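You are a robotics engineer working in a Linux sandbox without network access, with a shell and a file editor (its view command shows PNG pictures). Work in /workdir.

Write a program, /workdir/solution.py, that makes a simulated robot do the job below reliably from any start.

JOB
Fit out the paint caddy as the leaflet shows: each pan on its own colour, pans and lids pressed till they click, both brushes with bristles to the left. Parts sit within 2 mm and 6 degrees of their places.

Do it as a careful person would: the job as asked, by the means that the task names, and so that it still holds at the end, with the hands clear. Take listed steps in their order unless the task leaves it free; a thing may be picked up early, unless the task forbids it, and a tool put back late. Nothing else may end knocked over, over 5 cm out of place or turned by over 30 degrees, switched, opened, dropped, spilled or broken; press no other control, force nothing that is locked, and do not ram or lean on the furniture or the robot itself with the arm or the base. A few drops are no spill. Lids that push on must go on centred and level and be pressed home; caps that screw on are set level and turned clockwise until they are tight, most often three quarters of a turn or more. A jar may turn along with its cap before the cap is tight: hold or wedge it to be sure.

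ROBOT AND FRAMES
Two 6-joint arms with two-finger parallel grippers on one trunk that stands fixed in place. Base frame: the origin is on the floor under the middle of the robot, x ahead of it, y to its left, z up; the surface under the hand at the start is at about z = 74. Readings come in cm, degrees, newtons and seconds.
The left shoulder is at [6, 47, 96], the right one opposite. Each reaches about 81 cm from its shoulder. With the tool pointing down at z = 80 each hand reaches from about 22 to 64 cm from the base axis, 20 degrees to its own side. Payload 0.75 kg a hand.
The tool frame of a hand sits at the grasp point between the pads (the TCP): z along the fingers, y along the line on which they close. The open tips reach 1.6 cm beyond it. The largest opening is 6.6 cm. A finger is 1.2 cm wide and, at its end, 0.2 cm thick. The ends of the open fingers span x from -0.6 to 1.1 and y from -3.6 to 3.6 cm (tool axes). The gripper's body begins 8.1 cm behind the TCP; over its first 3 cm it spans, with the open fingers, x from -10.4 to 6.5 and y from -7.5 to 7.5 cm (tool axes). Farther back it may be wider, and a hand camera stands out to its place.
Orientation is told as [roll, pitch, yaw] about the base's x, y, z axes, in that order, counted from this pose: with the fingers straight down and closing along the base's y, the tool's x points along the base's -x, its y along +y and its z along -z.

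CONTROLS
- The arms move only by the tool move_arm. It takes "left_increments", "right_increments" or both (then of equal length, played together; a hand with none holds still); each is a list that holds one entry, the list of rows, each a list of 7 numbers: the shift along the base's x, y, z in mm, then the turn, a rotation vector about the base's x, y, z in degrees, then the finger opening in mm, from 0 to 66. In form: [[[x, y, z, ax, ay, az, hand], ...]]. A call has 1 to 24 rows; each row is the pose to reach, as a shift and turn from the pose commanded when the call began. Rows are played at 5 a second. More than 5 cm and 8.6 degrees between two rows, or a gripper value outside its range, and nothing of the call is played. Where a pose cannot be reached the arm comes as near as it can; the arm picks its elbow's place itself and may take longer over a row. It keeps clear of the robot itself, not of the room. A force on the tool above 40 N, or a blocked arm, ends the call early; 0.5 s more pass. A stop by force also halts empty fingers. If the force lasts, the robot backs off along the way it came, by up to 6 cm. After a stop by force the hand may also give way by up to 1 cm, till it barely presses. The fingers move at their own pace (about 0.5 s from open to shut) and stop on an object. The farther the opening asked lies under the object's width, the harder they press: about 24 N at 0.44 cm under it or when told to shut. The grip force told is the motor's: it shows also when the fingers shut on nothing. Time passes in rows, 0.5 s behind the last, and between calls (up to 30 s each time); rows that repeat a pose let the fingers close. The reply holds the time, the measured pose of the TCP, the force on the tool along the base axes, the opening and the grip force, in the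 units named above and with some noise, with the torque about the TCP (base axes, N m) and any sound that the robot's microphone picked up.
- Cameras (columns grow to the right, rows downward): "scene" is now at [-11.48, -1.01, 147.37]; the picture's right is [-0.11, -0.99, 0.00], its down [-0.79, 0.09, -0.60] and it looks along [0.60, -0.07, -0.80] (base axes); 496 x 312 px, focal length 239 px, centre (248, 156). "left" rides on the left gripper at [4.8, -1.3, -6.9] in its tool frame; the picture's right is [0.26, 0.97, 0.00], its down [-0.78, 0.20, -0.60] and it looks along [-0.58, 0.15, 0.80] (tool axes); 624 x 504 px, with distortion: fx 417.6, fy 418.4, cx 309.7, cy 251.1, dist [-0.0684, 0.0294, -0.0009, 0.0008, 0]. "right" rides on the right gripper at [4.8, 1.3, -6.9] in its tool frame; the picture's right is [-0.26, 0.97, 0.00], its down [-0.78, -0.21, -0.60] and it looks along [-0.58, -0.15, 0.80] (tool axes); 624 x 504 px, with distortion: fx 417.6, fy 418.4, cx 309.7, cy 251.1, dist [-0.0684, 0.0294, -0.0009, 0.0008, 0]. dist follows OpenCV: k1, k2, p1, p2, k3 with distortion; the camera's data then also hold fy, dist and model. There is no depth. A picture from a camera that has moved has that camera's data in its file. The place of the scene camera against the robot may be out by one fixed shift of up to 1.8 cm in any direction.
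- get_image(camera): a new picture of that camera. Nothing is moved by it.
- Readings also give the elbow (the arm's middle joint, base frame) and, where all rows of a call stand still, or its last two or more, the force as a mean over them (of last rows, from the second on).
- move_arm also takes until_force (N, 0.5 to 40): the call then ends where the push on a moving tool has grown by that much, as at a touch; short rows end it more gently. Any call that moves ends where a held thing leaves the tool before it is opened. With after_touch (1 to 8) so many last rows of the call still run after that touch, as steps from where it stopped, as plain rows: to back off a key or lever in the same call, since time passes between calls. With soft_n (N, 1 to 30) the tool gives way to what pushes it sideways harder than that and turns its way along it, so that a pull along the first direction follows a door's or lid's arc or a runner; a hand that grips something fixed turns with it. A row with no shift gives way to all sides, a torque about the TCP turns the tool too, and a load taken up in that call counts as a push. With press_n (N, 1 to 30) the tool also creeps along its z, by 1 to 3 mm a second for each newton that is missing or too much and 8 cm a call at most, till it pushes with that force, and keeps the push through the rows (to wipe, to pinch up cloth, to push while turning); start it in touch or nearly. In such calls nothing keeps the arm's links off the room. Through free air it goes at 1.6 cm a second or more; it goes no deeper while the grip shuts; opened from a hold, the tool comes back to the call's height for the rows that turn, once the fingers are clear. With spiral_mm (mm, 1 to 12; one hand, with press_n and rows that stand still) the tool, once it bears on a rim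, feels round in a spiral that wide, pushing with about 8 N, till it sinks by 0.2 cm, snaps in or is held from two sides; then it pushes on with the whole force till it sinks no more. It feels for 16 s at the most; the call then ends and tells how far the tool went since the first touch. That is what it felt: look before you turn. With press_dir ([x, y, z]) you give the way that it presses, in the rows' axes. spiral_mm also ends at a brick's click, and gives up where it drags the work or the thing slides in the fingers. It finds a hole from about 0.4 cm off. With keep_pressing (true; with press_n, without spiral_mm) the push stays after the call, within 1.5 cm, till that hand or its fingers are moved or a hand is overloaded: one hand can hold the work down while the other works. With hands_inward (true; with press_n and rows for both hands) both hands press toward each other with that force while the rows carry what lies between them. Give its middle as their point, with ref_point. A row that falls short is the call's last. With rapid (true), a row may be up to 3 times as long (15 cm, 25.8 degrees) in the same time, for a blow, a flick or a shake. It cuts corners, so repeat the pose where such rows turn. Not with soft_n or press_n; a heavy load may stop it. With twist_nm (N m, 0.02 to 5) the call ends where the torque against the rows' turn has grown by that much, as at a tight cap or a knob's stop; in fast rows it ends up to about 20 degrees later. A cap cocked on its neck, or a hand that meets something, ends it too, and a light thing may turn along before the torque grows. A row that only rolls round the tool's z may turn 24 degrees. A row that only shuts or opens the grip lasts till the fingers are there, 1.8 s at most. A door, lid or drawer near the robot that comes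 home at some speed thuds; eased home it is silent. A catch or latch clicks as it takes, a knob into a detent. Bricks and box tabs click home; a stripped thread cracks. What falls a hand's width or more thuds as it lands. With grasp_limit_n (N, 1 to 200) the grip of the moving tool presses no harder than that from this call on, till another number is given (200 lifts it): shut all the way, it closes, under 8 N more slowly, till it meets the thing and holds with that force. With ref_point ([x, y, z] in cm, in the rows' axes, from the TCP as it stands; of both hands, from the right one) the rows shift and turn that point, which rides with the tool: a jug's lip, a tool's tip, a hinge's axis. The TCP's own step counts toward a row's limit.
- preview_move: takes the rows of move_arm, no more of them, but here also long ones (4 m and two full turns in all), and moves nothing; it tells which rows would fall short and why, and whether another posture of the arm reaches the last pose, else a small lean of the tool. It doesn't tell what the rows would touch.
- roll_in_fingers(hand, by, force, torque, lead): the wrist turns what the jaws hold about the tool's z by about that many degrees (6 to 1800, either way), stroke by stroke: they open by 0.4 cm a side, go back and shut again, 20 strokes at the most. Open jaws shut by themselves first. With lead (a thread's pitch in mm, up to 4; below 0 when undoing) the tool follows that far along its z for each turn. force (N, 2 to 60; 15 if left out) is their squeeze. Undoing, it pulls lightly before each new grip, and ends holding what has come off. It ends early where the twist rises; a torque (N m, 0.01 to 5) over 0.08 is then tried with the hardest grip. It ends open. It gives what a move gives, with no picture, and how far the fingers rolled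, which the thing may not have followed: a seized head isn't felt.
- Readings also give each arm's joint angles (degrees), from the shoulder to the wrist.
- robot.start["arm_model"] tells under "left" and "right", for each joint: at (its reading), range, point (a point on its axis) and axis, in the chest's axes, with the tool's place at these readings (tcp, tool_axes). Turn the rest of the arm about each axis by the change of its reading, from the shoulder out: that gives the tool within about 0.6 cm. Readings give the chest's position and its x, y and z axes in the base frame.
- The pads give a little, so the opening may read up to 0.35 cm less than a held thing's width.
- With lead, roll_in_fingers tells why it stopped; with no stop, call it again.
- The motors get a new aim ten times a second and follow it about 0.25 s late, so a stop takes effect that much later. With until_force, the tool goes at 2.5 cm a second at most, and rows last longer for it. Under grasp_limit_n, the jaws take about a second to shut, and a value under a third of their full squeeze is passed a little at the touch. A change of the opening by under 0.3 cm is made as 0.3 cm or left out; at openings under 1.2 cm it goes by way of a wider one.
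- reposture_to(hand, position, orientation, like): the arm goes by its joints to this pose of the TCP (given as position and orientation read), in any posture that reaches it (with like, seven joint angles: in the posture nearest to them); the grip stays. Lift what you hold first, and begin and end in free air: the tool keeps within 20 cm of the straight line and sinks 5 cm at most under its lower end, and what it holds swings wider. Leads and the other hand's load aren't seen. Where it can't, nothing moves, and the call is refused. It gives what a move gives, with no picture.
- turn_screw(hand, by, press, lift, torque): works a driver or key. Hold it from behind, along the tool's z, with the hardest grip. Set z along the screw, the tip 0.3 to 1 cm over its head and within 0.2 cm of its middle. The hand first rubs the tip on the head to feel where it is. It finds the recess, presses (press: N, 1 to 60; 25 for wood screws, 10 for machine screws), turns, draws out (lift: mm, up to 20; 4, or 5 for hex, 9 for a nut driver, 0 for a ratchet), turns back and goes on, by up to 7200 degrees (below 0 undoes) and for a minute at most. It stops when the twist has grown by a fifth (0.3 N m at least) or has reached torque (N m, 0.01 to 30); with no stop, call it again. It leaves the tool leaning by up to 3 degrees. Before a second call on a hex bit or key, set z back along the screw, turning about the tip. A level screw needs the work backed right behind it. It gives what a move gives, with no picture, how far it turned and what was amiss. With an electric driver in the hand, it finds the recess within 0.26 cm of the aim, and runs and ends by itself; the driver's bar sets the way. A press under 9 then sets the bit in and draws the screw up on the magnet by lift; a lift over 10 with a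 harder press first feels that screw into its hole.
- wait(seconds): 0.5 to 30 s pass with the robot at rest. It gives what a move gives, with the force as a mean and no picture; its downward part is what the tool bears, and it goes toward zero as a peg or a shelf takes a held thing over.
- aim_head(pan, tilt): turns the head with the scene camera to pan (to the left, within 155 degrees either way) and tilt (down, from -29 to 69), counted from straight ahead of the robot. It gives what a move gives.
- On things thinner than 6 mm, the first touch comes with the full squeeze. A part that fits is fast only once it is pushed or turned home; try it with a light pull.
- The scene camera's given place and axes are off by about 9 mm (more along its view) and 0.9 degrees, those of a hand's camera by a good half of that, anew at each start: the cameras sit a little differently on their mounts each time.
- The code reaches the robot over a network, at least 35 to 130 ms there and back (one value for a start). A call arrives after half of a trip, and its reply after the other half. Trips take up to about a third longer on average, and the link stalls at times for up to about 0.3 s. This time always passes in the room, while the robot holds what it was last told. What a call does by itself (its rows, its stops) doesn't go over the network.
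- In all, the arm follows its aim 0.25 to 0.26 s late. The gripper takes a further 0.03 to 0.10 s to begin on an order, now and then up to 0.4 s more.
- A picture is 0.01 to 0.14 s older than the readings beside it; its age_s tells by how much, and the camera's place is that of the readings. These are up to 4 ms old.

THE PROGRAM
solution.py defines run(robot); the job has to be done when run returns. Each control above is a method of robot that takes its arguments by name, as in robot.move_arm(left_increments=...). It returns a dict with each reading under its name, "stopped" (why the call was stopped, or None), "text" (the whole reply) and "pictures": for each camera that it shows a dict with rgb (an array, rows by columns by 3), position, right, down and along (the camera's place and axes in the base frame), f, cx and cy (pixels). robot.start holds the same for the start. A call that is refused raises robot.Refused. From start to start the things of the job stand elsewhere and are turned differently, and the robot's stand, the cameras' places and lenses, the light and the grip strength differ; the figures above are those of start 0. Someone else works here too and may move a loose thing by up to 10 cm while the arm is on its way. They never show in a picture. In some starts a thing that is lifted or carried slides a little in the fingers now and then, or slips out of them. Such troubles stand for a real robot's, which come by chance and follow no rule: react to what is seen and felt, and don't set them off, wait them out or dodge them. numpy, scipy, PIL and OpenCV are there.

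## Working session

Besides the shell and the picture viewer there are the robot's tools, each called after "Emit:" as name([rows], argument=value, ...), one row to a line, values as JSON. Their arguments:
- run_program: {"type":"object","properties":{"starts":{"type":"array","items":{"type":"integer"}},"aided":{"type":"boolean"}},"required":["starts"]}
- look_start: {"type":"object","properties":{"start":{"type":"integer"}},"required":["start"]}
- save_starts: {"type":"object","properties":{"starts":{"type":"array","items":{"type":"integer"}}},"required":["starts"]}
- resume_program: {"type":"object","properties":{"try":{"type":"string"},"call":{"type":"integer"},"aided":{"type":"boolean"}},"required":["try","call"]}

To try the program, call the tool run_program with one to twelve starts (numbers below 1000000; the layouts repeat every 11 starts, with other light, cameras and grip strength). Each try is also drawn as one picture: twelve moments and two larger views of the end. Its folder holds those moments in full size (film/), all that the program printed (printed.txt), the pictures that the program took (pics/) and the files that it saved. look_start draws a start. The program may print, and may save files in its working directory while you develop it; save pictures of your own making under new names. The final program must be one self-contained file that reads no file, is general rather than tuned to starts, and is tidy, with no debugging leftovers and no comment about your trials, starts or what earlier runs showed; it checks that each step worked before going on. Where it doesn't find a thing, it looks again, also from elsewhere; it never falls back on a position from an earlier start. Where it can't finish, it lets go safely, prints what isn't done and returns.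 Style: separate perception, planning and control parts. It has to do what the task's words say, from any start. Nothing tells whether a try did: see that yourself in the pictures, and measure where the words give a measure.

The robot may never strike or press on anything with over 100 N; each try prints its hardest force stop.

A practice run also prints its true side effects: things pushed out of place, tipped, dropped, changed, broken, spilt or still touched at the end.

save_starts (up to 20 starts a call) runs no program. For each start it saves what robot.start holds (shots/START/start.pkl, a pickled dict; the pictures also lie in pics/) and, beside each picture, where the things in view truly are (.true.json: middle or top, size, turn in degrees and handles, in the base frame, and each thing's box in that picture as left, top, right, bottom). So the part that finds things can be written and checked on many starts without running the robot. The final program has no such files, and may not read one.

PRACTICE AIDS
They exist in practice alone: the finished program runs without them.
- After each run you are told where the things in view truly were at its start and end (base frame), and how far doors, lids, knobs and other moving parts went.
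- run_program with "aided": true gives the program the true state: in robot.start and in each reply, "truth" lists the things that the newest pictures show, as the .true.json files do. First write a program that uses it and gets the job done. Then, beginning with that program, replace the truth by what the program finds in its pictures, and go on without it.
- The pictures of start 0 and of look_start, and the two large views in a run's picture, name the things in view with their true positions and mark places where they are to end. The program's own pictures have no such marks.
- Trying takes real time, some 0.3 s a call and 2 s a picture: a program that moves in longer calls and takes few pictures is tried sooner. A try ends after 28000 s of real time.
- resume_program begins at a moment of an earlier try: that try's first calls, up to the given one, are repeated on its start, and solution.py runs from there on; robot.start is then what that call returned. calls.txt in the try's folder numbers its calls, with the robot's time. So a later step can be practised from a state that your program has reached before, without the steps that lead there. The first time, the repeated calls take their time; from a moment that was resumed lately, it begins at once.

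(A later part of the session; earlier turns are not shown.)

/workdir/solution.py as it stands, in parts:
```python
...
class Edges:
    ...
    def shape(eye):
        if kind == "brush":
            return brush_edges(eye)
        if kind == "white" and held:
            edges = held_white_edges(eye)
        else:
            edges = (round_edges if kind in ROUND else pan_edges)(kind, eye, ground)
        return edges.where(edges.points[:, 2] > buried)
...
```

Emit:
run_program(starts=[56,57,58,59,60,61,62,63,64,65,66], aided=false)

```text
start 56: the program ran to its end; ended at 857 s after 507 calls; force stops 0; side effects: none; picture: runs/029_start56/film.png
truly, at the start (base frame, cm): paint caddy middle [47.5, -4.2, 75.6], turned -82.0 degrees; steel water cup middle [65.2, -5.4, 75.8], turned 20.0 degrees; china mixing dish middle [51.0, -45.1, 74.9], turned 88.0 degrees; pocket brush middle [66.8, -31.8, 76.0], turned -158.0 degrees; steel water cup middle [40.8, -45.3, 75.8], turned -96.0 degrees; china mixing dish middle [63.2, -48.4, 74.9], turned -156.0 degrees; pocket brush middle [70.9, -30.0, 76.0], turned -158.0 degrees; white paint pan middle [52.7, 41.8, 74.8], turned -75.0 degrees; yellow paint pan middle [36.9, 32.4, 74.8], turned 85.0 degrees; orange paint pan middle [59.8, 28.2, 74.8], turned -119.0 degrees; red paint pan middle [58.0, 19.5, 74.8], turned -74.0 degrees; pink paint pan middle [60.2, 34.7, 74.8], turned -60.0 degrees; purple paint pan middle [33.5, 16.8, 74.8], turned 35.0 degrees; blue paint pan middle [46.5, 28.0, 74.8], turned 141.0 degrees; teal paint pan middle [68.2, 25.9, 74.8], turned 145.0 degrees; green paint pan middle [52.4, 23.2, 74.8], turned -156.0 degrees
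truly, at the end (base frame, cm): paint caddy middle [34.3, 2.0, 75.6], turned -87.0 degrees; china mixing dish middle [32.8, -4.4, 76.2], turned 178.0 degrees; pocket brush middle [29.3, 7.2, 76.9], turned -177.0 degrees; china mixing dish middle [33.2, -10.2, 76.2], turned -106.0 degrees; pocket brush middle [26.4, 7.1, 76.9], turned -177.0 degrees; white paint pan middle [39.5, 15.6, 76.1], turned -87.0 degrees; yellow paint pan middle [39.7, 12.7, 76.1], turned 93.0 degrees; orange paint pan middle [39.8, 9.8, 76.1], turned 93.0 degrees; red paint pan middle [40.0, 6.9, 76.1], turned 93.0 degrees; pink paint pan middle [40.1, 4.0, 76.1], turned -87.0 degrees; purple paint pan middle [40.3, 1.1, 76.1], turned 93.0 degrees; blue paint pan middle [33.5, 15.3, 76.1], turned 93.0 degrees; teal paint pan middle [33.7, 12.4, 76.1], turned 93.0 degrees; green paint pan middle [33.8, 9.5, 76.1], turned 93.0 degrees; gold paint pan middle [34.0, 6.6, 76.1], turned 93.0 degrees; brown paint pan middle [34.1, 3.7, 76.1], turned -87.0 degrees
Trying again: the fingers did not close on the teal
Trying again: a part is not where it was
The caddy is fitted out.

start 57: the program ran to its end; ended at 964 s after 557 calls; force stops 0; side effects: none; picture: runs/029_start57/film.png
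truly, at the start (base frame, cm): paint caddy middle [56.9, 8.1, 75.6], turned -88.0 degrees; steel water cup middle [38.5, 9.4, 75.8], turned -60.0 degrees; china mixing dish middle [37.1, -34.2, 74.9], turned 136.0 degrees; pocket brush middle [63.7, -23.0, 76.0], turned -168.0 degrees; steel water cup middle [53.5, -26.9, 75.8], turned -173.0 degrees; china mixing dish middle [39.9, -12.5, 74.9], turned -137.0 degrees; pocket brush middle [68.0, -22.0, 76.0], turned -168.0 degrees; white paint pan middle [51.0, 41.0, 74.8], turned -142.0 degrees; yellow paint pan middle [31.5, 32.2, 74.8], turned -125.0 degrees; orange paint pan middle [67.5, 32.7, 74.8], turned -11.0 degrees; red paint pan middle [55.5, 29.8, 74.8], turned 36.0 degrees; pink paint pan middle [63.9, 52.9, 74.8], turned -67.0 degrees; purple paint pan middle [39.5, 19.5, 74.8], turned -28.0 degrees; blue paint pan middle [57.7, 36.5, 74.8], turned 71.0 degrees; teal paint pan middle [69.8, 41.0, 74.8], turned 167.0 degrees; green paint pan middle [41.5, 32.6, 74.8], turned 165.0 degrees
truly, at the end (base frame, cm): paint caddy middle [35.3, 2.8, 75.6], turned -87.0 degrees; china mixing dish middle [33.9, -3.8, 76.2], turned -137.0 degrees; pocket brush middle [30.3, 8.0, 76.9], turned -177.0 degrees; china mixing dish middle [34.2, -9.5, 76.2], turned -89.0 degrees; pocket brush middle [27.4, 7.9, 76.9], turned -177.0 degrees; white paint pan middle [40.5, 16.4, 76.1], turned 93.0 degrees; yellow paint pan middle [40.6, 13.5, 76.1], turned -87.0 degrees; orange paint pan middle [40.8, 10.6, 76.1], turned -86.0 degrees; red paint pan middle [41.0, 7.7, 76.1], turned -87.0 degrees; pink paint pan middle [41.1, 4.8, 76.1], turned -87.0 degrees; purple paint pan middle [41.3, 1.9, 76.1], turned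 -87.0 degrees; blue paint pan middle [34.5, 16.1, 76.1], turned -87.0 degrees; teal paint pan middle [34.6, 13.2, 76.1], turned 93.0 degrees; green paint pan middle [34.8, 10.3, 76.1], turned 93.0 degrees; gold paint pan middle [35.0, 7.4, 76.1], turned -87.0 degrees; brown paint pan middle [35.1, 4.5, 76.1], turned -87.0 degrees
The caddy is fitted out.

start 58: the program ran to its end; ended at 939 s after 535 calls; force stops 0; side effects: none; picture: runs/029_start58/film.png
truly, at the start (base frame, cm): paint caddy middle [45.3, 10.9, 75.6], turned 35.0 degrees; steel water cup middle [47.5, -21.4, 75.8], turned 13.0 degrees; china mixing dish middle [58.8, -32.5, 74.9], turned 148.0 degrees; pocket brush middle [67.6, -14.2, 76.0], turned 149.0 degrees; steel water cup middle [36.8, -25.4, 75.8], turned -4.0 degrees; china mixing dish middle [30.5, -25.3, 74.9], turned 157.0 degrees; pocket brush middle [71.4, -16.4, 76.0], turned 149.0 degrees; white paint pan middle [54.9, 53.5, 74.8], turned -126.0 degrees; yellow paint pan middle [37.0, 41.2, 74.8], turned -53.0 degrees; orange paint pan middle [68.4, 40.6, 74.8], turned 175.0 degrees; red paint pan middle [47.4, 34.2, 74.8], turned 3.0 degrees; pink paint pan middle [72.3, 47.4, 74.8], turned -71.0 degrees; purple paint pan middle [32.3, 30.6, 74.8], turned 5.0 degrees; blue paint pan middle [53.5, 34.9, 74.8], turned 144.0 degrees; teal paint pan middle [55.7, 41.2, 74.8], turned -141.0 degrees; green paint pan middle [40.8, 36.0, 74.8], turned 53.0 degrees
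truly, at the end (base frame, cm): paint caddy middle [33.5, 2.6, 75.6], turned -88.0 degrees; china mixing dish middle [32.2, -9.7, 76.2], turned -134.0 degrees; pocket brush middle [28.7, 7.8, 76.9], turned -177.0 degrees; china mixing dish middle [32.0, -3.9, 76.2], turned -124.0 degrees; pocket brush middle [25.7, 7.8, 76.9], turned -177.0 degrees; white paint pan middle [38.9, 16.1, 76.1], turned 92.0 degrees; yellow paint pan middle [39.0, 13.2, 76.1], turned -88.0 degrees; orange paint pan middle [39.2, 10.3, 76.1], turned 93.0 degrees; red paint pan middle [39.3, 7.4, 76.1], turned -87.0 degrees; pink paint pan middle [39.4, 4.5, 76.1], turned 92.0 degrees; purple paint pan middle [39.5, 1.6, 76.1], turned -88.0 degrees; blue paint pan middle [32.9, 15.8, 76.1], turned 92.0 degrees; teal paint pan middle [33.1, 12.9, 76.1], turned 92.0 degrees; green paint pan middle [33.2, 10.0, 76.1], turned -88.0 degrees; gold paint pan middle [33.3, 7.1, 76.1], turned -88.0 degrees; brown paint pan middle [33.4, 4.2, 76.1], turned -88.0 degrees
The caddy is fitted out.

start 59: the program ran to its end; ended at 824 s after 484 calls; force stops 0; side effects: none; picture: runs/029_start59/film.png
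truly, at the start (base frame, cm): paint caddy middle [55.0, 6.6, 75.6], turned -144.0 degrees; steel water cup middle [35.9, -16.9, 75.8], turned 168.0 degrees; china mixing dish middle [61.2, -25.5, 74.9], turned 18.0 degrees; pocket brush middle [67.5, -19.3, 76.0], turned 174.0 degrees; steel water cup middle [62.2, -13.9, 75.8], turned 2.0 degrees; china mixing dish middle [61.6, -40.9, 74.9], turned 108.0 degrees; pocket brush middle [71.9, -19.7, 76.0], turned 174.0 degrees; white paint pan middle [48.0, 59.9, 74.8], turned 67.0 degrees; yellow paint pan middle [38.0, 29.9, 74.8], turned -73.0 degrees; orange paint pan middle [67.1, 38.3, 74.8], turned -25.0 degrees; red paint pan middle [55.2, 28.8, 74.8], turned 7.0 degrees; pink paint pan middle [46.9, 45.0, 74.8], turned -108.0 degrees; purple paint pan middle [46.5, 25.8, 74.8], turned 94.0 degrees; blue paint pan middle [60.9, 32.6, 74.8], turned 113.0 degrees; teal paint pan middle [73.7, 45.5, 74.8], turned -55.0 degrees; green paint pan middle [44.7, 33.3, 74.8], turned -110.0 degrees
truly, at the end (base frame, cm): paint caddy middle [33.9, 2.4, 75.6], turned -92.0 degrees; steel water cup middle [39.5, -4.1, 77.1], turned 119.0 degrees; china mixing dish middle [31.8, -9.7, 76.2], turned -49.0 degrees; pocket brush middle [29.5, 8.1, 76.9], turned 178.0 degrees; steel water cup middle [39.3, -10.0, 77.1], turned 72.0 degrees; china mixing dish middle [32.0, -3.9, 76.2], turned -169.0 degrees; pocket brush middle [26.5, 8.1, 76.9], turned 178.0 degrees; white paint pan middle [40.3, 15.5, 76.1], turned -92.0 degrees; yellow paint pan middle [40.2, 12.6, 76.1], turned -92.0 degrees; orange paint pan middle [40.1, 9.7, 76.1], turned -92.0 degrees; red paint pan middle [40.0, 6.8, 76.1], turned -92.0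 degrees; pink paint pan middle [39.9, 3.9, 76.1], turned 88.0 degrees; purple paint pan middle [39.8, 1.0, 76.1], turned 88.0 degrees; blue paint pan middle [34.3, 15.7, 76.1], turned 88.0 degrees; teal paint pan middle [34.2, 12.8, 76.1], turned 88.0 degrees; green paint pan middle [34.1, 9.9, 76.1], turned -92.0 degrees
Trying again: the fingers did not close on the yellow
Trying again: a part is not where it was
The caddy is fitted out.

start 60: the program ran to its end; ended at 858 s after 504 calls; force stops 0; side effects: none; picture: runs/029_start60/film.png
truly, at the start (base frame, cm): paint caddy middle [47.8, 2.4, 75.6], turned 0.0 degrees; steel water cup middle [36.8, -34.2, 75.8], turned -126.0 degrees; china mixing dish middle [46.1, -41.6, 74.9], turned -141.0 degrees; pocket brush middle [66.4, -34.6, 76.0], turned -176.0 degrees; steel water cup middle [42.9, -12.2, 75.8], turned -103.0 degrees; china mixing dish middle [68.3, -21.6, 74.9], turned -25.0 degrees; pocket brush middle [70.8, -34.2, 76.0], turned -176.0 degrees; white paint pan middle [47.4, 31.3, 74.8], turned -138.0 degrees; orange paint pan middle [45.0, 16.8, 74.8], turned 138.0 degrees; red paint pan middle [51.1, 17.4, 74.8], turned -114.0 degrees; pink paint pan middle [62.9, 37.5, 74.8], turned -37.0 degrees; purple paint pan middle [27.7, 7.7, 74.8], turned -100.0 degrees; blue paint pan middle [49.3, 25.3, 74.8], turned -86.0 degrees; teal paint pan middle [51.3, 36.9, 74.8], turned -107.0 degrees; green paint pan middle [35.6, 22.5, 74.8], turned 70.0 degrees; gold paint pan middle [57.6, 24.6, 74.8], turned -78.0 degrees
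truly, at the end (base frame, cm): paint caddy middle [34.0, 2.3, 75.6], turned -89.0 degrees; china mixing dish middle [32.4, -4.1, 76.2], turned -58.0 degrees; pocket brush middle [29.3, 7.7, 76.9], turned -179.0 degrees; steel water cup middle [40.0, -9.8, 77.1], turned -104.0 degrees; china mixing dish middle [32.5, -9.9, 76.2], turned 45.0 degrees; pocket brush middle [26.3, 7.8, 76.9], turned -179.0 degrees; white paint pan middle [39.8, 15.7, 76.1], turned 91.0 degrees; yellow paint pan middle [39.8, 12.8, 76.1], turned -89.0 degrees; orange paint pan middle [39.9, 9.9, 76.1], turned 91.0 degrees; red paint pan middle [39.9, 7.0, 76.1], turned -89.0 degrees; pink paint pan middle [39.9, 4.1, 76.1], turned 91.0 degrees; purple paint pan middle [40.0, 1.2, 76.1], turned 91.0 degrees; blue paint pan middle [33.8, 15.6, 76.1], turned -89.0 degrees; teal paint pan middle [33.8, 12.7, 76.1], turned -89.0 degrees; green paint pan middle [33.9, 9.8, 76.1], turned 91.0 degrees; gold paint pan middle [33.9, 6.9, 76.1], turned -89.0 degrees
The caddy is fitted out.

start 61: the program ran to its end; ended at 1724 s after 1006 calls; force stops 0; side effects: none; picture: runs/029_start61/film.png
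truly, at the start (base frame, cm): paint caddy middle [55.3, 1.0, 75.6], turned -6.0 degrees; steel water cup middle [67.1, -38.9, 75.8], turned 162.0 degrees; china mixing dish middle [66.1, -26.3, 74.9], turned 137.0 degrees; pocket brush middle [72.0, -26.4, 76.0], turned 177.0 degrees; steel water cup middle [56.1, -18.6, 75.8], turned 78.0 degrees; china mixing dish middle [64.0, -48.1, 74.9], turned -113.0 degrees; pocket brush middle [76.4, -26.5, 76.0], turned 177.0 degrees; white paint pan middle [43.5, 47.1, 74.8], turned 145.0 degrees; yellow paint pan middle [32.9, 33.0, 74.8], turned -106.0 degrees; orange paint pan middle [53.7, 30.4, 74.8], turned -123.0 degrees; red paint pan middle [59.4, 18.9, 74.8], turned 108.0 degrees; pink paint pan middle [62.9, 45.6, 74.8], turned 74.0 degrees; purple paint pan middle [32.1, 12.5, 74.8], turned 28.0 degrees; blue paint pan middle [53.9, 21.5, 74.8], turned 94.0 degrees; teal paint pan middle [63.9, 27.2, 74.8], turned 139.0 degrees; green paint pan middle [39.1, 24.6, 74.8], turned 71.0 degrees
truly, at the end (base frame, cm): paint caddy middle [33.3, 2.6, 75.6], turned -87.0 degrees; steel water cup middle [39.8, -9.3, 77.1], turned -134.0 degrees; china mixing dish middle [32.4, -9.7, 76.2], turned -133.0 degrees; pocket brush middle [28.3, 7.8, 76.9], turned -177.0 degrees; steel water cup middle [39.5, -3.5, 77.1], turned 112.0 degrees; china mixing dish middle [32.1, -3.9, 76.2], turned 15.0 degrees; pocket brush middle [25.5, 7.6, 76.9], turned -177.0 degrees; white paint pan middle [38.5, 16.2, 76.1], turned 93.0 degrees; yellow paint pan middle [38.7, 13.3, 76.1], turned -86.0 degrees; orange paint pan middle [38.8, 10.4, 76.1], turned 93.0 degrees; red paint pan middle [39.0, 7.6, 76.1], turned 94.0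 degrees; pink paint pan middle [39.2, 4.7, 76.1], turned -87.0 degrees; purple paint pan middle [39.4, 1.8, 76.1], turned -87.0 degrees; blue paint pan middle [32.5, 15.9, 76.1], turned 93.0 degrees; teal paint pan middle [32.7, 13.0, 76.1], turned 94.0 degrees; green paint pan middle [32.9, 10.1, 76.1], turned 93.0 degrees
Trying again: the fingers did not close on the red
Trying again: a part is not where it was
Trying again: a part is not where it was
Trying again: the caddy is not where it was
Trying again: the caddy is not where it was
Trying again: the caddy is not where it was
Trying again: the caddy is not where it was
Trying again: the caddy is not where it was
Trying again: the caddy is not where it was
Trying again: a part is not where it was
Trying again: a part is not where it was
Trying again: a part is not where it was
Trying again: a part is not where it was
Trying again: a part is not where it was
Trying again: a part is not where it was
The caddy is fitted out.

start 62: the program ran to its end; ended at 922 s after 548 calls; force stops 0; side effects: none; picture: runs/029_start62/film.png
truly, at the start (base frame, cm): paint caddy middle [55.1, -8.7, 75.6], turned 91.0 degrees; steel water cup middle [70.2, -23.7, 75.8], turned 44.0 degrees; china mixing dish middle [34.1, -37.4, 74.9], turned 84.0 degrees; pocket brush middle [61.1, -37.0, 76.0], turned 176.0 degrees; steel water cup middle [32.9, -11.6, 75.8], turned -121.0 degrees; china mixing dish middle [72.2, -54.4, 74.9], turned -156.0 degrees; pocket brush middle [65.5, -37.2, 76.0], turned 176.0 degrees; white paint pan middle [53.3, 33.0, 74.8], turned -120.0 degrees; yellow paint pan middle [44.9, 28.5, 74.8], turned -60.0 degrees; orange paint pan middle [63.2, 25.2, 74.8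], turned -9.0 degrees; red paint pan middle [51.7, 12.4, 74.8], turned -102.0 degrees; pink paint pan middle [61.4, 33.0, 74.8], turned -48.0 degrees; purple paint pan middle [41.6, 10.5, 74.8], turned 91.0 degrees; blue paint pan middle [57.7, 18.8, 74.8], turned -104.0 degrees; teal paint pan middle [72.5, 29.0, 74.8], turned 168.0 degrees; green paint pan middle [45.6, 16.4, 74.8], turned 173.0 degrees
truly, at the end (base frame, cm): paint caddy middle [34.1, 2.0, 75.6], turned -91.0 degrees; china mixing dish middle [32.2, -4.3, 76.2], turned 167.0 degrees; pocket brush middle [29.6, 7.6, 76.9], turned 179.0 degrees; steel water cup middle [39.8, -4.4, 77.1], turned -75.0 degrees; china mixing dish middle [32.2, -10.1, 76.2], turned -61.0 degrees; pocket brush middle [26.6, 7.7, 76.9], turned 179.0 degrees; white paint pan middle [40.3, 15.2, 76.1], turned 90.0 degrees; yellow paint pan middle [40.2, 12.3, 76.1], turned -91.0 degrees; orange paint pan middle [40.2, 9.4, 76.1], turned -91.0 degrees; red paint pan middle [40.1, 6.5, 76.1], turned -91.0 degrees; pink paint pan middle [40.1, 3.6, 76.1], turned -91.0 degrees; purple paint pan middle [40.0, 0.7, 76.1], turned 89.0 degrees; blue paint pan middle [34.3, 15.3, 76.1], turned -91.0 degrees; teal paint pan middle [34.2, 12.4, 76.1], turned 89.0 degrees; green paint pan middle [34.2, 9.5, 76.1], turned 89.0 degrees; gold paint pan middle [34.1, 6.6, 76.1], turned 89.0 degrees
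Trying again: the fingers did not close on the yellow
Trying again: a part is not where it was
The caddy is fitted out.

start 63: the program ran to its end; ended at 866 s after 499 calls; force stops 0; side effects: none; picture: runs/029_start63/film.png
truly, at the start (base frame, cm): paint caddy middle [60.4, 2.0, 75.6], turned -88.0 degrees; steel water cup middle [41.3, -19.9, 75.8], turned 157.0 degrees; china mixing dish middle [52.3, -21.0, 74.9], turned 47.0 degrees; pocket brush middle [70.1, -30.9, 76.0], turned -178.0 degrees; steel water cup middle [43.0, -8.5, 75.8], turned 121.0 degrees; china mixing dish middle [41.0, -29.6, 74.9], turned -77.0 degrees; pocket brush middle [74.5, -30.6, 76.0], turned -178.0 degrees; white paint pan middle [48.8, 42.8, 74.8], turned 46.0 degrees; yellow paint pan middle [42.1, 33.9, 74.8], turned 111.0 degrees; orange paint pan middle [59.6, 29.0, 74.8], turned 102.0 degrees; red paint pan middle [46.2, 14.4, 74.8], turned -139.0 degrees; pink paint pan middle [61.0, 44.3, 74.8], turned 155.0 degrees; purple paint pan middle [37.1, 23.0, 74.8], turned -134.0 degrees; blue paint pan middle [47.7, 23.1, 74.8], turned -171.0 degrees; teal paint pan middle [66.2, 39.7, 74.8], turned -112.0 degrees; green paint pan middle [52.6, 22.9, 74.8], turned -106.0 degrees
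truly, at the end (base frame, cm): paint caddy middle [33.6, 2.9, 75.6], turned -89.0 degrees; steel water cup middle [39.7, -9.1, 77.1], turned 165.0 degrees; china mixing dish middle [32.2, -9.3, 76.2], turned 64.0 degrees; pocket brush middle [28.8, 8.4, 76.9], turned -180.0 degrees; steel water cup middle [39.5, -3.4, 77.1], turned 153.0 degrees; china mixing dish middle [32.1, -3.5, 76.2], turned 17.0 degrees; pocket brush middle [25.9, 8.3, 76.9], turned -179.0 degrees; white paint pan middle [39.2, 16.4, 76.1], turned -89.0 degrees; yellow paint pan middle [39.3, 13.5, 76.1], turned 92.0 degrees; orange paint pan middle [39.4, 10.6, 76.1], turned 91.0 degrees; red paint pan middle [39.5, 7.7, 76.1], turned -89.0 degrees; pink paint pan middle [39.5, 4.8, 76.1], turned 91.0 degrees; purple paint pan middle [39.6, 1.9, 76.1], turned 91.0 degrees; blue paint pan middle [33.2, 16.2, 76.1], turned 91.0 degrees; teal paint pan middle [33.3, 13.3, 76.1], turned -88.0 degrees; green paint pan middle [33.4, 10.4, 76.1], turned -89.0 degrees
Trying again: the fingers did not close on the red
Trying again: a part is not where it was
The caddy is fitted out.

start 64: the program ran to its end; ended at 913 s after 540 calls; force stops 2, the hardest at 44 N; side effects: none; picture: runs/029_start64/film.png
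truly, at the start (base frame, cm): paint caddy middle [43.9, -6.1, 75.6], turned 5.0 degrees; steel water cup middle [41.8, -47.2, 75.8], turned -104.0 degrees; china mixing dish middle [34.3, -41.7, 74.9], turned 108.0 degrees; pocket brush middle [64.4, -33.0, 76.0], turned 156.0 degrees; steel water cup middle [51.6, -33.1, 75.8], turned -165.0 degrees; china mixing dish middle [31.5, -28.7, 74.9], turned -88.0 degrees; pocket brush middle [68.5, -34.7, 76.0], turned 156.0 degrees; white paint pan middle [45.9, 39.9, 74.8], turned 176.0 degrees; yellow paint pan middle [29.8, 27.1, 74.8], turned -109.0 degrees; orange paint pan middle [55.6, 22.0, 74.8], turned 152.0 degrees; red paint pan middle [43.7, 9.3, 74.8], turned 23.0 degrees; pink paint pan middle [52.6, 40.2, 74.8], turned -37.0 degrees; purple paint pan middle [49.2, 15.7, 74.8], turned 163.0 degrees; blue paint pan middle [40.2, 16.8, 74.8], turned 0.0 degrees; teal paint pan middle [66.6, 32.6, 74.8], turned 106.0 degrees; green paint pan middle [43.4, 27.2, 74.8], turned 5.0 degrees
truly, at the end (base frame, cm): paint caddy middle [33.0, 2.3, 75.6], turned -86.0 degrees; china mixing dish middle [32.2, -10.0, 76.2], turned 150.0 degrees; pocket brush middle [27.9, 7.5, 76.9], turned -176.0 degrees; china mixing dish middle [31.8, -4.2, 76.2], turned 17.0 degrees; pocket brush middle [25.0, 7.2, 76.9], turned -176.0 degrees; white paint pan middle [37.9, 16.0, 76.1], turned 94.0 degrees; yellow paint pan middle [38.2, 13.1, 76.1], turned -86.0 degrees; orange paint pan middle [38.4, 10.2, 76.1], turned 94.0 degrees; red paint pan middle [38.6, 7.3, 76.1], turned 94.0 degrees; pink paint pan middle [38.8, 4.4, 76.1], turned -86.0 degrees; purple paint pan middle [39.0, 1.5, 76.1], turned 94.0 degrees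; blue paint pan middle [32.0, 15.5, 76.1], turned -85.0 degrees; teal paint pan middle [32.2, 12.6, 76.1], turned -85.0 degrees; green paint pan middle [32.4, 9.7, 76.1], turned -86.0 degrees; gold paint pan middle [32.6, 6.9, 76.1], turned -85.0 degrees; brown paint pan middle [32.8, 4.0, 76.1], turned 94.0 degrees
Trying again: the fingers did not close on the dish
Trying again: a part is not where it was
Trying again: the right arm was stopped in row 9 (right hand): the force on the tool passed its limit at 40 N (the readings are from after the stop); the commanded pose is now the measured one
Trying again: the right arm was stopped in row 9 (right hand): the force on the tool passed its limit at 44 N (the readings are from after the stop); the commanded pose is now the measured one
The caddy is fitted out.

start 65: the program ran to its end; ended at 944 s after 540 calls; force stops 0; side effects: none; picture: runs/029_start65/film.png
truly, at the start (base frame, cm): paint caddy middle [51.3, -2.5, 75.6], turned -2.0 degrees; steel water cup middle [41.4, -35.2, 75.8], turned -26.0 degrees; china mixing dish middle [28.3, -28.6, 74.9], turned 115.0 degrees; pocket brush middle [61.0, -35.0, 76.0], turned -172.0 degrees; steel water cup middle [66.6, -20.1, 75.8], turned 33.0 degrees; china mixing dish middle [75.0, -36.2, 74.9], turned -142.0 degrees; pocket brush middle [65.3, -34.3, 76.0], turned -172.0 degrees; white paint pan middle [53.2, 48.4, 74.8], turned -40.0 degrees; yellow paint pan middle [34.3, 32.1, 74.8], turned 162.0 degrees; orange paint pan middle [57.1, 30.4, 74.8], turned -132.0 degrees; red paint pan middle [55.6, 12.4, 74.8], turned -79.0 degrees; pink paint pan middle [56.2, 40.4, 74.8], turned 120.0 degrees; purple paint pan middle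 [41.6, 18.6, 74.8], turned 22.0 degrees; blue paint pan middle [51.0, 25.1, 74.8], turned -29.0 degrees; teal paint pan middle [74.1, 27.9, 74.8], turned -62.0 degrees; green paint pan middle [36.0, 14.8, 74.8], turned -43.0 degrees
truly, at the end (base frame, cm): paint caddy middle [33.9, 2.4, 75.6], turned -87.0 degrees; steel water cup middle [40.1, -3.7, 77.1], turned 4.0 degrees; china mixing dish middle [32.6, -4.1, 76.2], turned -162.0 degrees; pocket brush middle [29.0, 7.5, 76.9], turned -177.0 degrees; steel water cup middle [40.4, -9.5, 77.1], turned 106.0 degrees; china mixing dish middle [32.9, -9.9, 76.2], turned -57.0 degrees; pocket brush middle [25.9, 7.4, 76.9], turned -177.0 degrees; white paint pan middle [39.1, 16.0, 76.1], turned -87.0 degrees; yellow paint pan middle [39.3, 13.1, 76.1], turned 93.0 degrees; orange paint pan middle [39.4, 10.2, 76.1], turned 93.0 degrees; red paint pan middle [39.6, 7.3, 76.1], turned 94.0 degrees; pink paint pan middle [39.8, 4.4, 76.1], turned 94.0 degrees; purple paint pan middle [39.9, 1.5, 76.1], turned 93.0 degrees; blue paint pan middle [33.1, 15.7, 76.1], turned -87.0 degrees; teal paint pan middle [33.3, 12.8, 76.1], turned 93.0 degrees; green paint pan middle [33.5, 9.9, 76.1], turned -87.0 degrees
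Trying again: the fingers did not close on the red
Trying again: a part is not where it was
Trying again: the right arm was stopped in row 4 (right hand): the held thing left the tool; the commanded pose is now the measured one
The caddy is fitted out.

start 66: the program ran to its end; ended at 807 s after 457 calls; force stops 0; side effects: none; picture: runs/029_start66/film.png
truly, at the start (base frame, cm): paint caddy middle [47.9, -3.4, 75.6], turned -95.0 degrees; steel water cup middle [47.0, -39.6, 75.8], turned -2.0 degrees; china mixing dish middle [48.0, -33.5, 74.9], turned 165.0 degrees; pocket brush middle [70.1, -23.8, 76.0], turned -178.0 degrees; steel water cup middle [48.1, -24.9, 75.8], turned 90.0 degrees; china mixing dish middle [53.0, -48.3, 74.9], turned 135.0 degrees; pocket brush middle [74.5, -23.5, 76.0], turned -178.0 degrees; white paint pan middle [46.8, 34.5, 74.8], turned -165.0 degrees; yellow paint pan middle [34.7, 33.8, 74.8], turned 124.0 degrees; orange paint pan middle [55.4, 21.3, 74.8], turned -80.0 degrees; red paint pan middle [47.8, 18.9, 74.8], turned 125.0 degrees; pink paint pan middle [48.4, 43.7, 74.8], turned -109.0 degrees; purple paint pan middle [37.7, 25.8, 74.8], turned 96.0 degrees; blue paint pan middle [63.0, 24.0, 74.8], turned -102.0 degrees; teal paint pan middle [54.1, 37.0, 74.8], turned 131.0 degrees; green paint pan middle [40.9, 20.0, 74.8], turned -86.0 degrees
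truly, at the end (base frame, cm): paint caddy middle [33.9, 2.7, 75.6], turned -92.0 degrees; china mixing dish middle [31.9, -3.6, 76.2], turned -158.0 degrees; pocket brush middle [29.4, 8.4, 76.9], turned 178.0 degrees; china mixing dish middle [31.7, -9.4, 76.2], turned -172.0 degrees; pocket brush middle [26.5, 8.4, 76.9], turned 178.0 degrees; white paint pan middle [40.3, 15.8, 76.1], turned 88.0 degrees; yellow paint pan middle [40.2, 12.9, 76.1], turned 88.0 degrees; orange paint pan middle [40.1, 10.0, 76.1], turned -92.0 degrees; red paint pan middle [40.0, 7.1, 76.1], turned 88.0 degrees; pink paint pan middle [39.9, 4.2, 76.1], turned 88.0 degrees; purple paint pan middle [39.8, 1.3, 76.1], turned 88.0 degrees; blue paint pan middle [63.0, 24.0, 74.8], turned -102.0 degrees; teal paint pan middle [34.2, 13.1, 76.1], turned 88.0 degrees; green paint pan middle [34.1, 10.2, 76.1], turned -92.0 degrees; gold paint pan middle [34.0, 7.3, 76.1], turned 88.0 degrees; brown paint pan middle [33.9, 4.4, 76.1], turned 88.0 degrees
Giving up: no blue can be taken where it lies
Not done: blue
```

```bash
cd /workdir; cp solution.py tmp/solution_029.py; ls runs/029_start66 runs/029_start66/film; ls runs/029_start66/pics | head -5; cat tmp/v1.py tmp/v2.py; head -c 1500 runs/029_start66/calls.txt
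```

```text
runs/029_start66:
calls.txt
film
film.png
pics
printed.txt
solution.py

runs/029_start66/film:
00_0s.png
01_34s.png
02_64s.png
03_103s.png
04_155s.png
05_197s.png
06_275s.png
07_340s.png
08_470s.png
09_646s.png
10_720s.png
11_807s.png
000_left.json
000_left.png
000_right.json
000_right.png
000_scene.json
import sys; sys.path.insert(0,'/workdir/dev')
from rec import *
run=sys.argv[1]; a,b=int(sys.argv[2]),int(sys.argv[3]); side=sys.argv[4]
d=load(run)
for n,name,kw,o,t in d['log']:
    if a<=n<=b:
        rows=kw.get(side+'_increments',[[]])[0]
        print(n,name,len(rows),o['t'] if 't' in o else '',o.get(side+'_position'),o.get(side+'_orientation'),'F',o.get(side+'_wrist_force'),o.get(side+'_ft_torque'),'w',o.get(side+'_grip_width'),o.get(side+'_joint angles'),o.get(side+'_elbow'),o.get('stopped'))
        if len(sys.argv)>5 and rows: print(np.array(rows).round(1))
import sys; sys.path.insert(0,'/workdir/dev')
from rec import *
from dbg import *
d=load(sys.argv[1]); idx=[int(a) for a in sys.argv[3:]]; k=float(sys.argv[2])
ims=[]
for v in d['views']:
    if v['index'] in idx:
        im=draw(view_of(v),None,None,k); cv2.putText(im,str(v['index']),(5,20),0,.7,(0,255,255),2); ims.append(im)
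sheet(ims,min(len(ims),int(1900/(624*k))))
1 3.0 s move_arm
2 6.1 s move_arm
3 7.2 s aim_head
4 7.3 s get_image
5 8.7 s move_arm
6 12.1 s move_arm
7 15.3 s move_arm
8 15.4 s get_image
9 21.0 s move_arm
10 21.1 s get_image
11 24.3 s move_arm
12 24.4 s get_image
13 28.5 s move_arm
14 28.6 s get_image
15 33.5 s move_arm
16 33.6 s get_image
17 36.4 s move_arm
18 36.5 s get_image
19 41.2 s move_arm
20 46.4 s move_arm
21 46.5 s get_image
22 50.0 s move_arm
23 50.1 s get_image
24 55.2 s move_arm
25 55.4 s get_image
26 59.6 s move_arm
27 59.8 s get_image
28 64.2 s move_arm
29 64.3 s get_image
30 69.4 s move_arm
31 69.5 s get_image
32 73.0 s move_arm
33 73.1 s get_image
34 78.0 s move_arm
35 83.0 s move_arm
36 83.1 s get_image
37 89.1 s move_arm
38 89.2 s get_image
39 93.6 s move_arm
40 93.8 s get_image
41 96.2 s move_arm
42 96.4 s get_image
43 99.7 s move_arm
44 99.8 s get_image
45 103.0 s move_arm
46 103.1 s get_image
47 106.8 s move_arm
48 106.9 s get_image
49 110.5 s move_arm
50 110.7 s get_image
51 116.9 s move_arm
52 117.0 s get_image
53 121.8 s move_arm
54 123.9 s move_arm
55 124.1 s get_image
56 126.5 s move_arm
57 126.6 s get_image
58 129.2 s move_arm
59 129.3 s get_image
60 132.4 s move_arm
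61 132.6 s get_image
62 135.3 s move_arm
63 135.4 s get_image
64 138.5 s move_arm
65 138.6 s get_image
66 142.2 s move_arm
67 142.3 s get_image
68 147.0 s move_arm
69 147.1 s get_image
70 149.1 s move_arm
71 149.2 s get_image
72 154.8 s move_arm
73 157.7 s move_arm
74 157.8 s get_image
75 159.9 s move_arm
76 161.6 s move_arm
77 16
```

View /workdir/runs/029_start66/film.png

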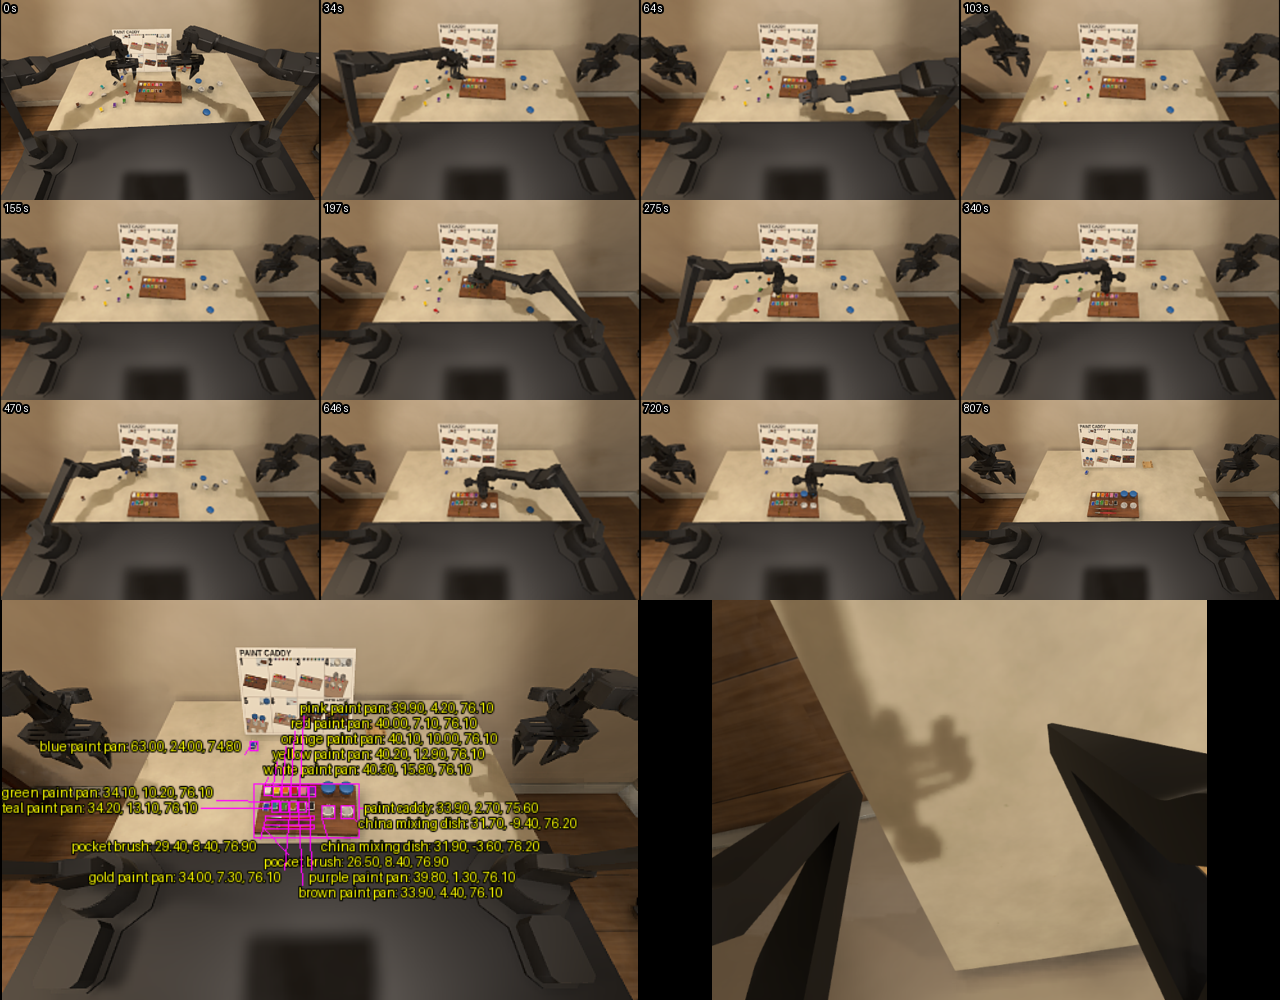

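```bash
cd /workdir; cat > tmp/ends.py <<'EOF'
import sys,glob,cv2,numpy as np,json
run=sys.argv[1]; rows=[]
for d in sorted(glob.glob(f'/workdir/runs/{run}_start*')):
    pics=sorted(glob.glob(d+'/pics/*_right.png'),key=lambda p:int(p.split('/')[-1].split('_')[0]))
    f=cv2.imread(sorted(glob.glob(d+'/film/*.png'))[-1])
    h,w=f.shape[:2]
    crop=cv2.resize(f[int(h*.40):int(h*.64),int(w*.37):int(w*.61)],(312,252),interpolation=cv2.INTER_CUBIC)
    cv2.putText(crop,d[-2:] if d[-3]=='t' else d[-3:],(4,18),0,.6,(0,255,255),2)
    rows.append(np.hstack([crop]+[cv2.resize(cv2.imread(p),(312,252),interpolation=cv2.INTER_AREA) for p in (pics[-3],pics[-1])]))
if len(rows)%2: rows.append(rows[0]*0)
cv2.imwrite('/workdir/tmp/a.png',np.vstack([np.hstack(rows[i:i+2]) for i in range(0,len(rows),2)]))
EOF
python3 tmp/ends.py 029; cp dev/driver_full.py solution.py; cat solution.py
```

```text
import sys; sys.path.insert(0,'/workdir/dev')
from harness import *
def run(robot):
    drive(robot,lambda job: job.work())
```

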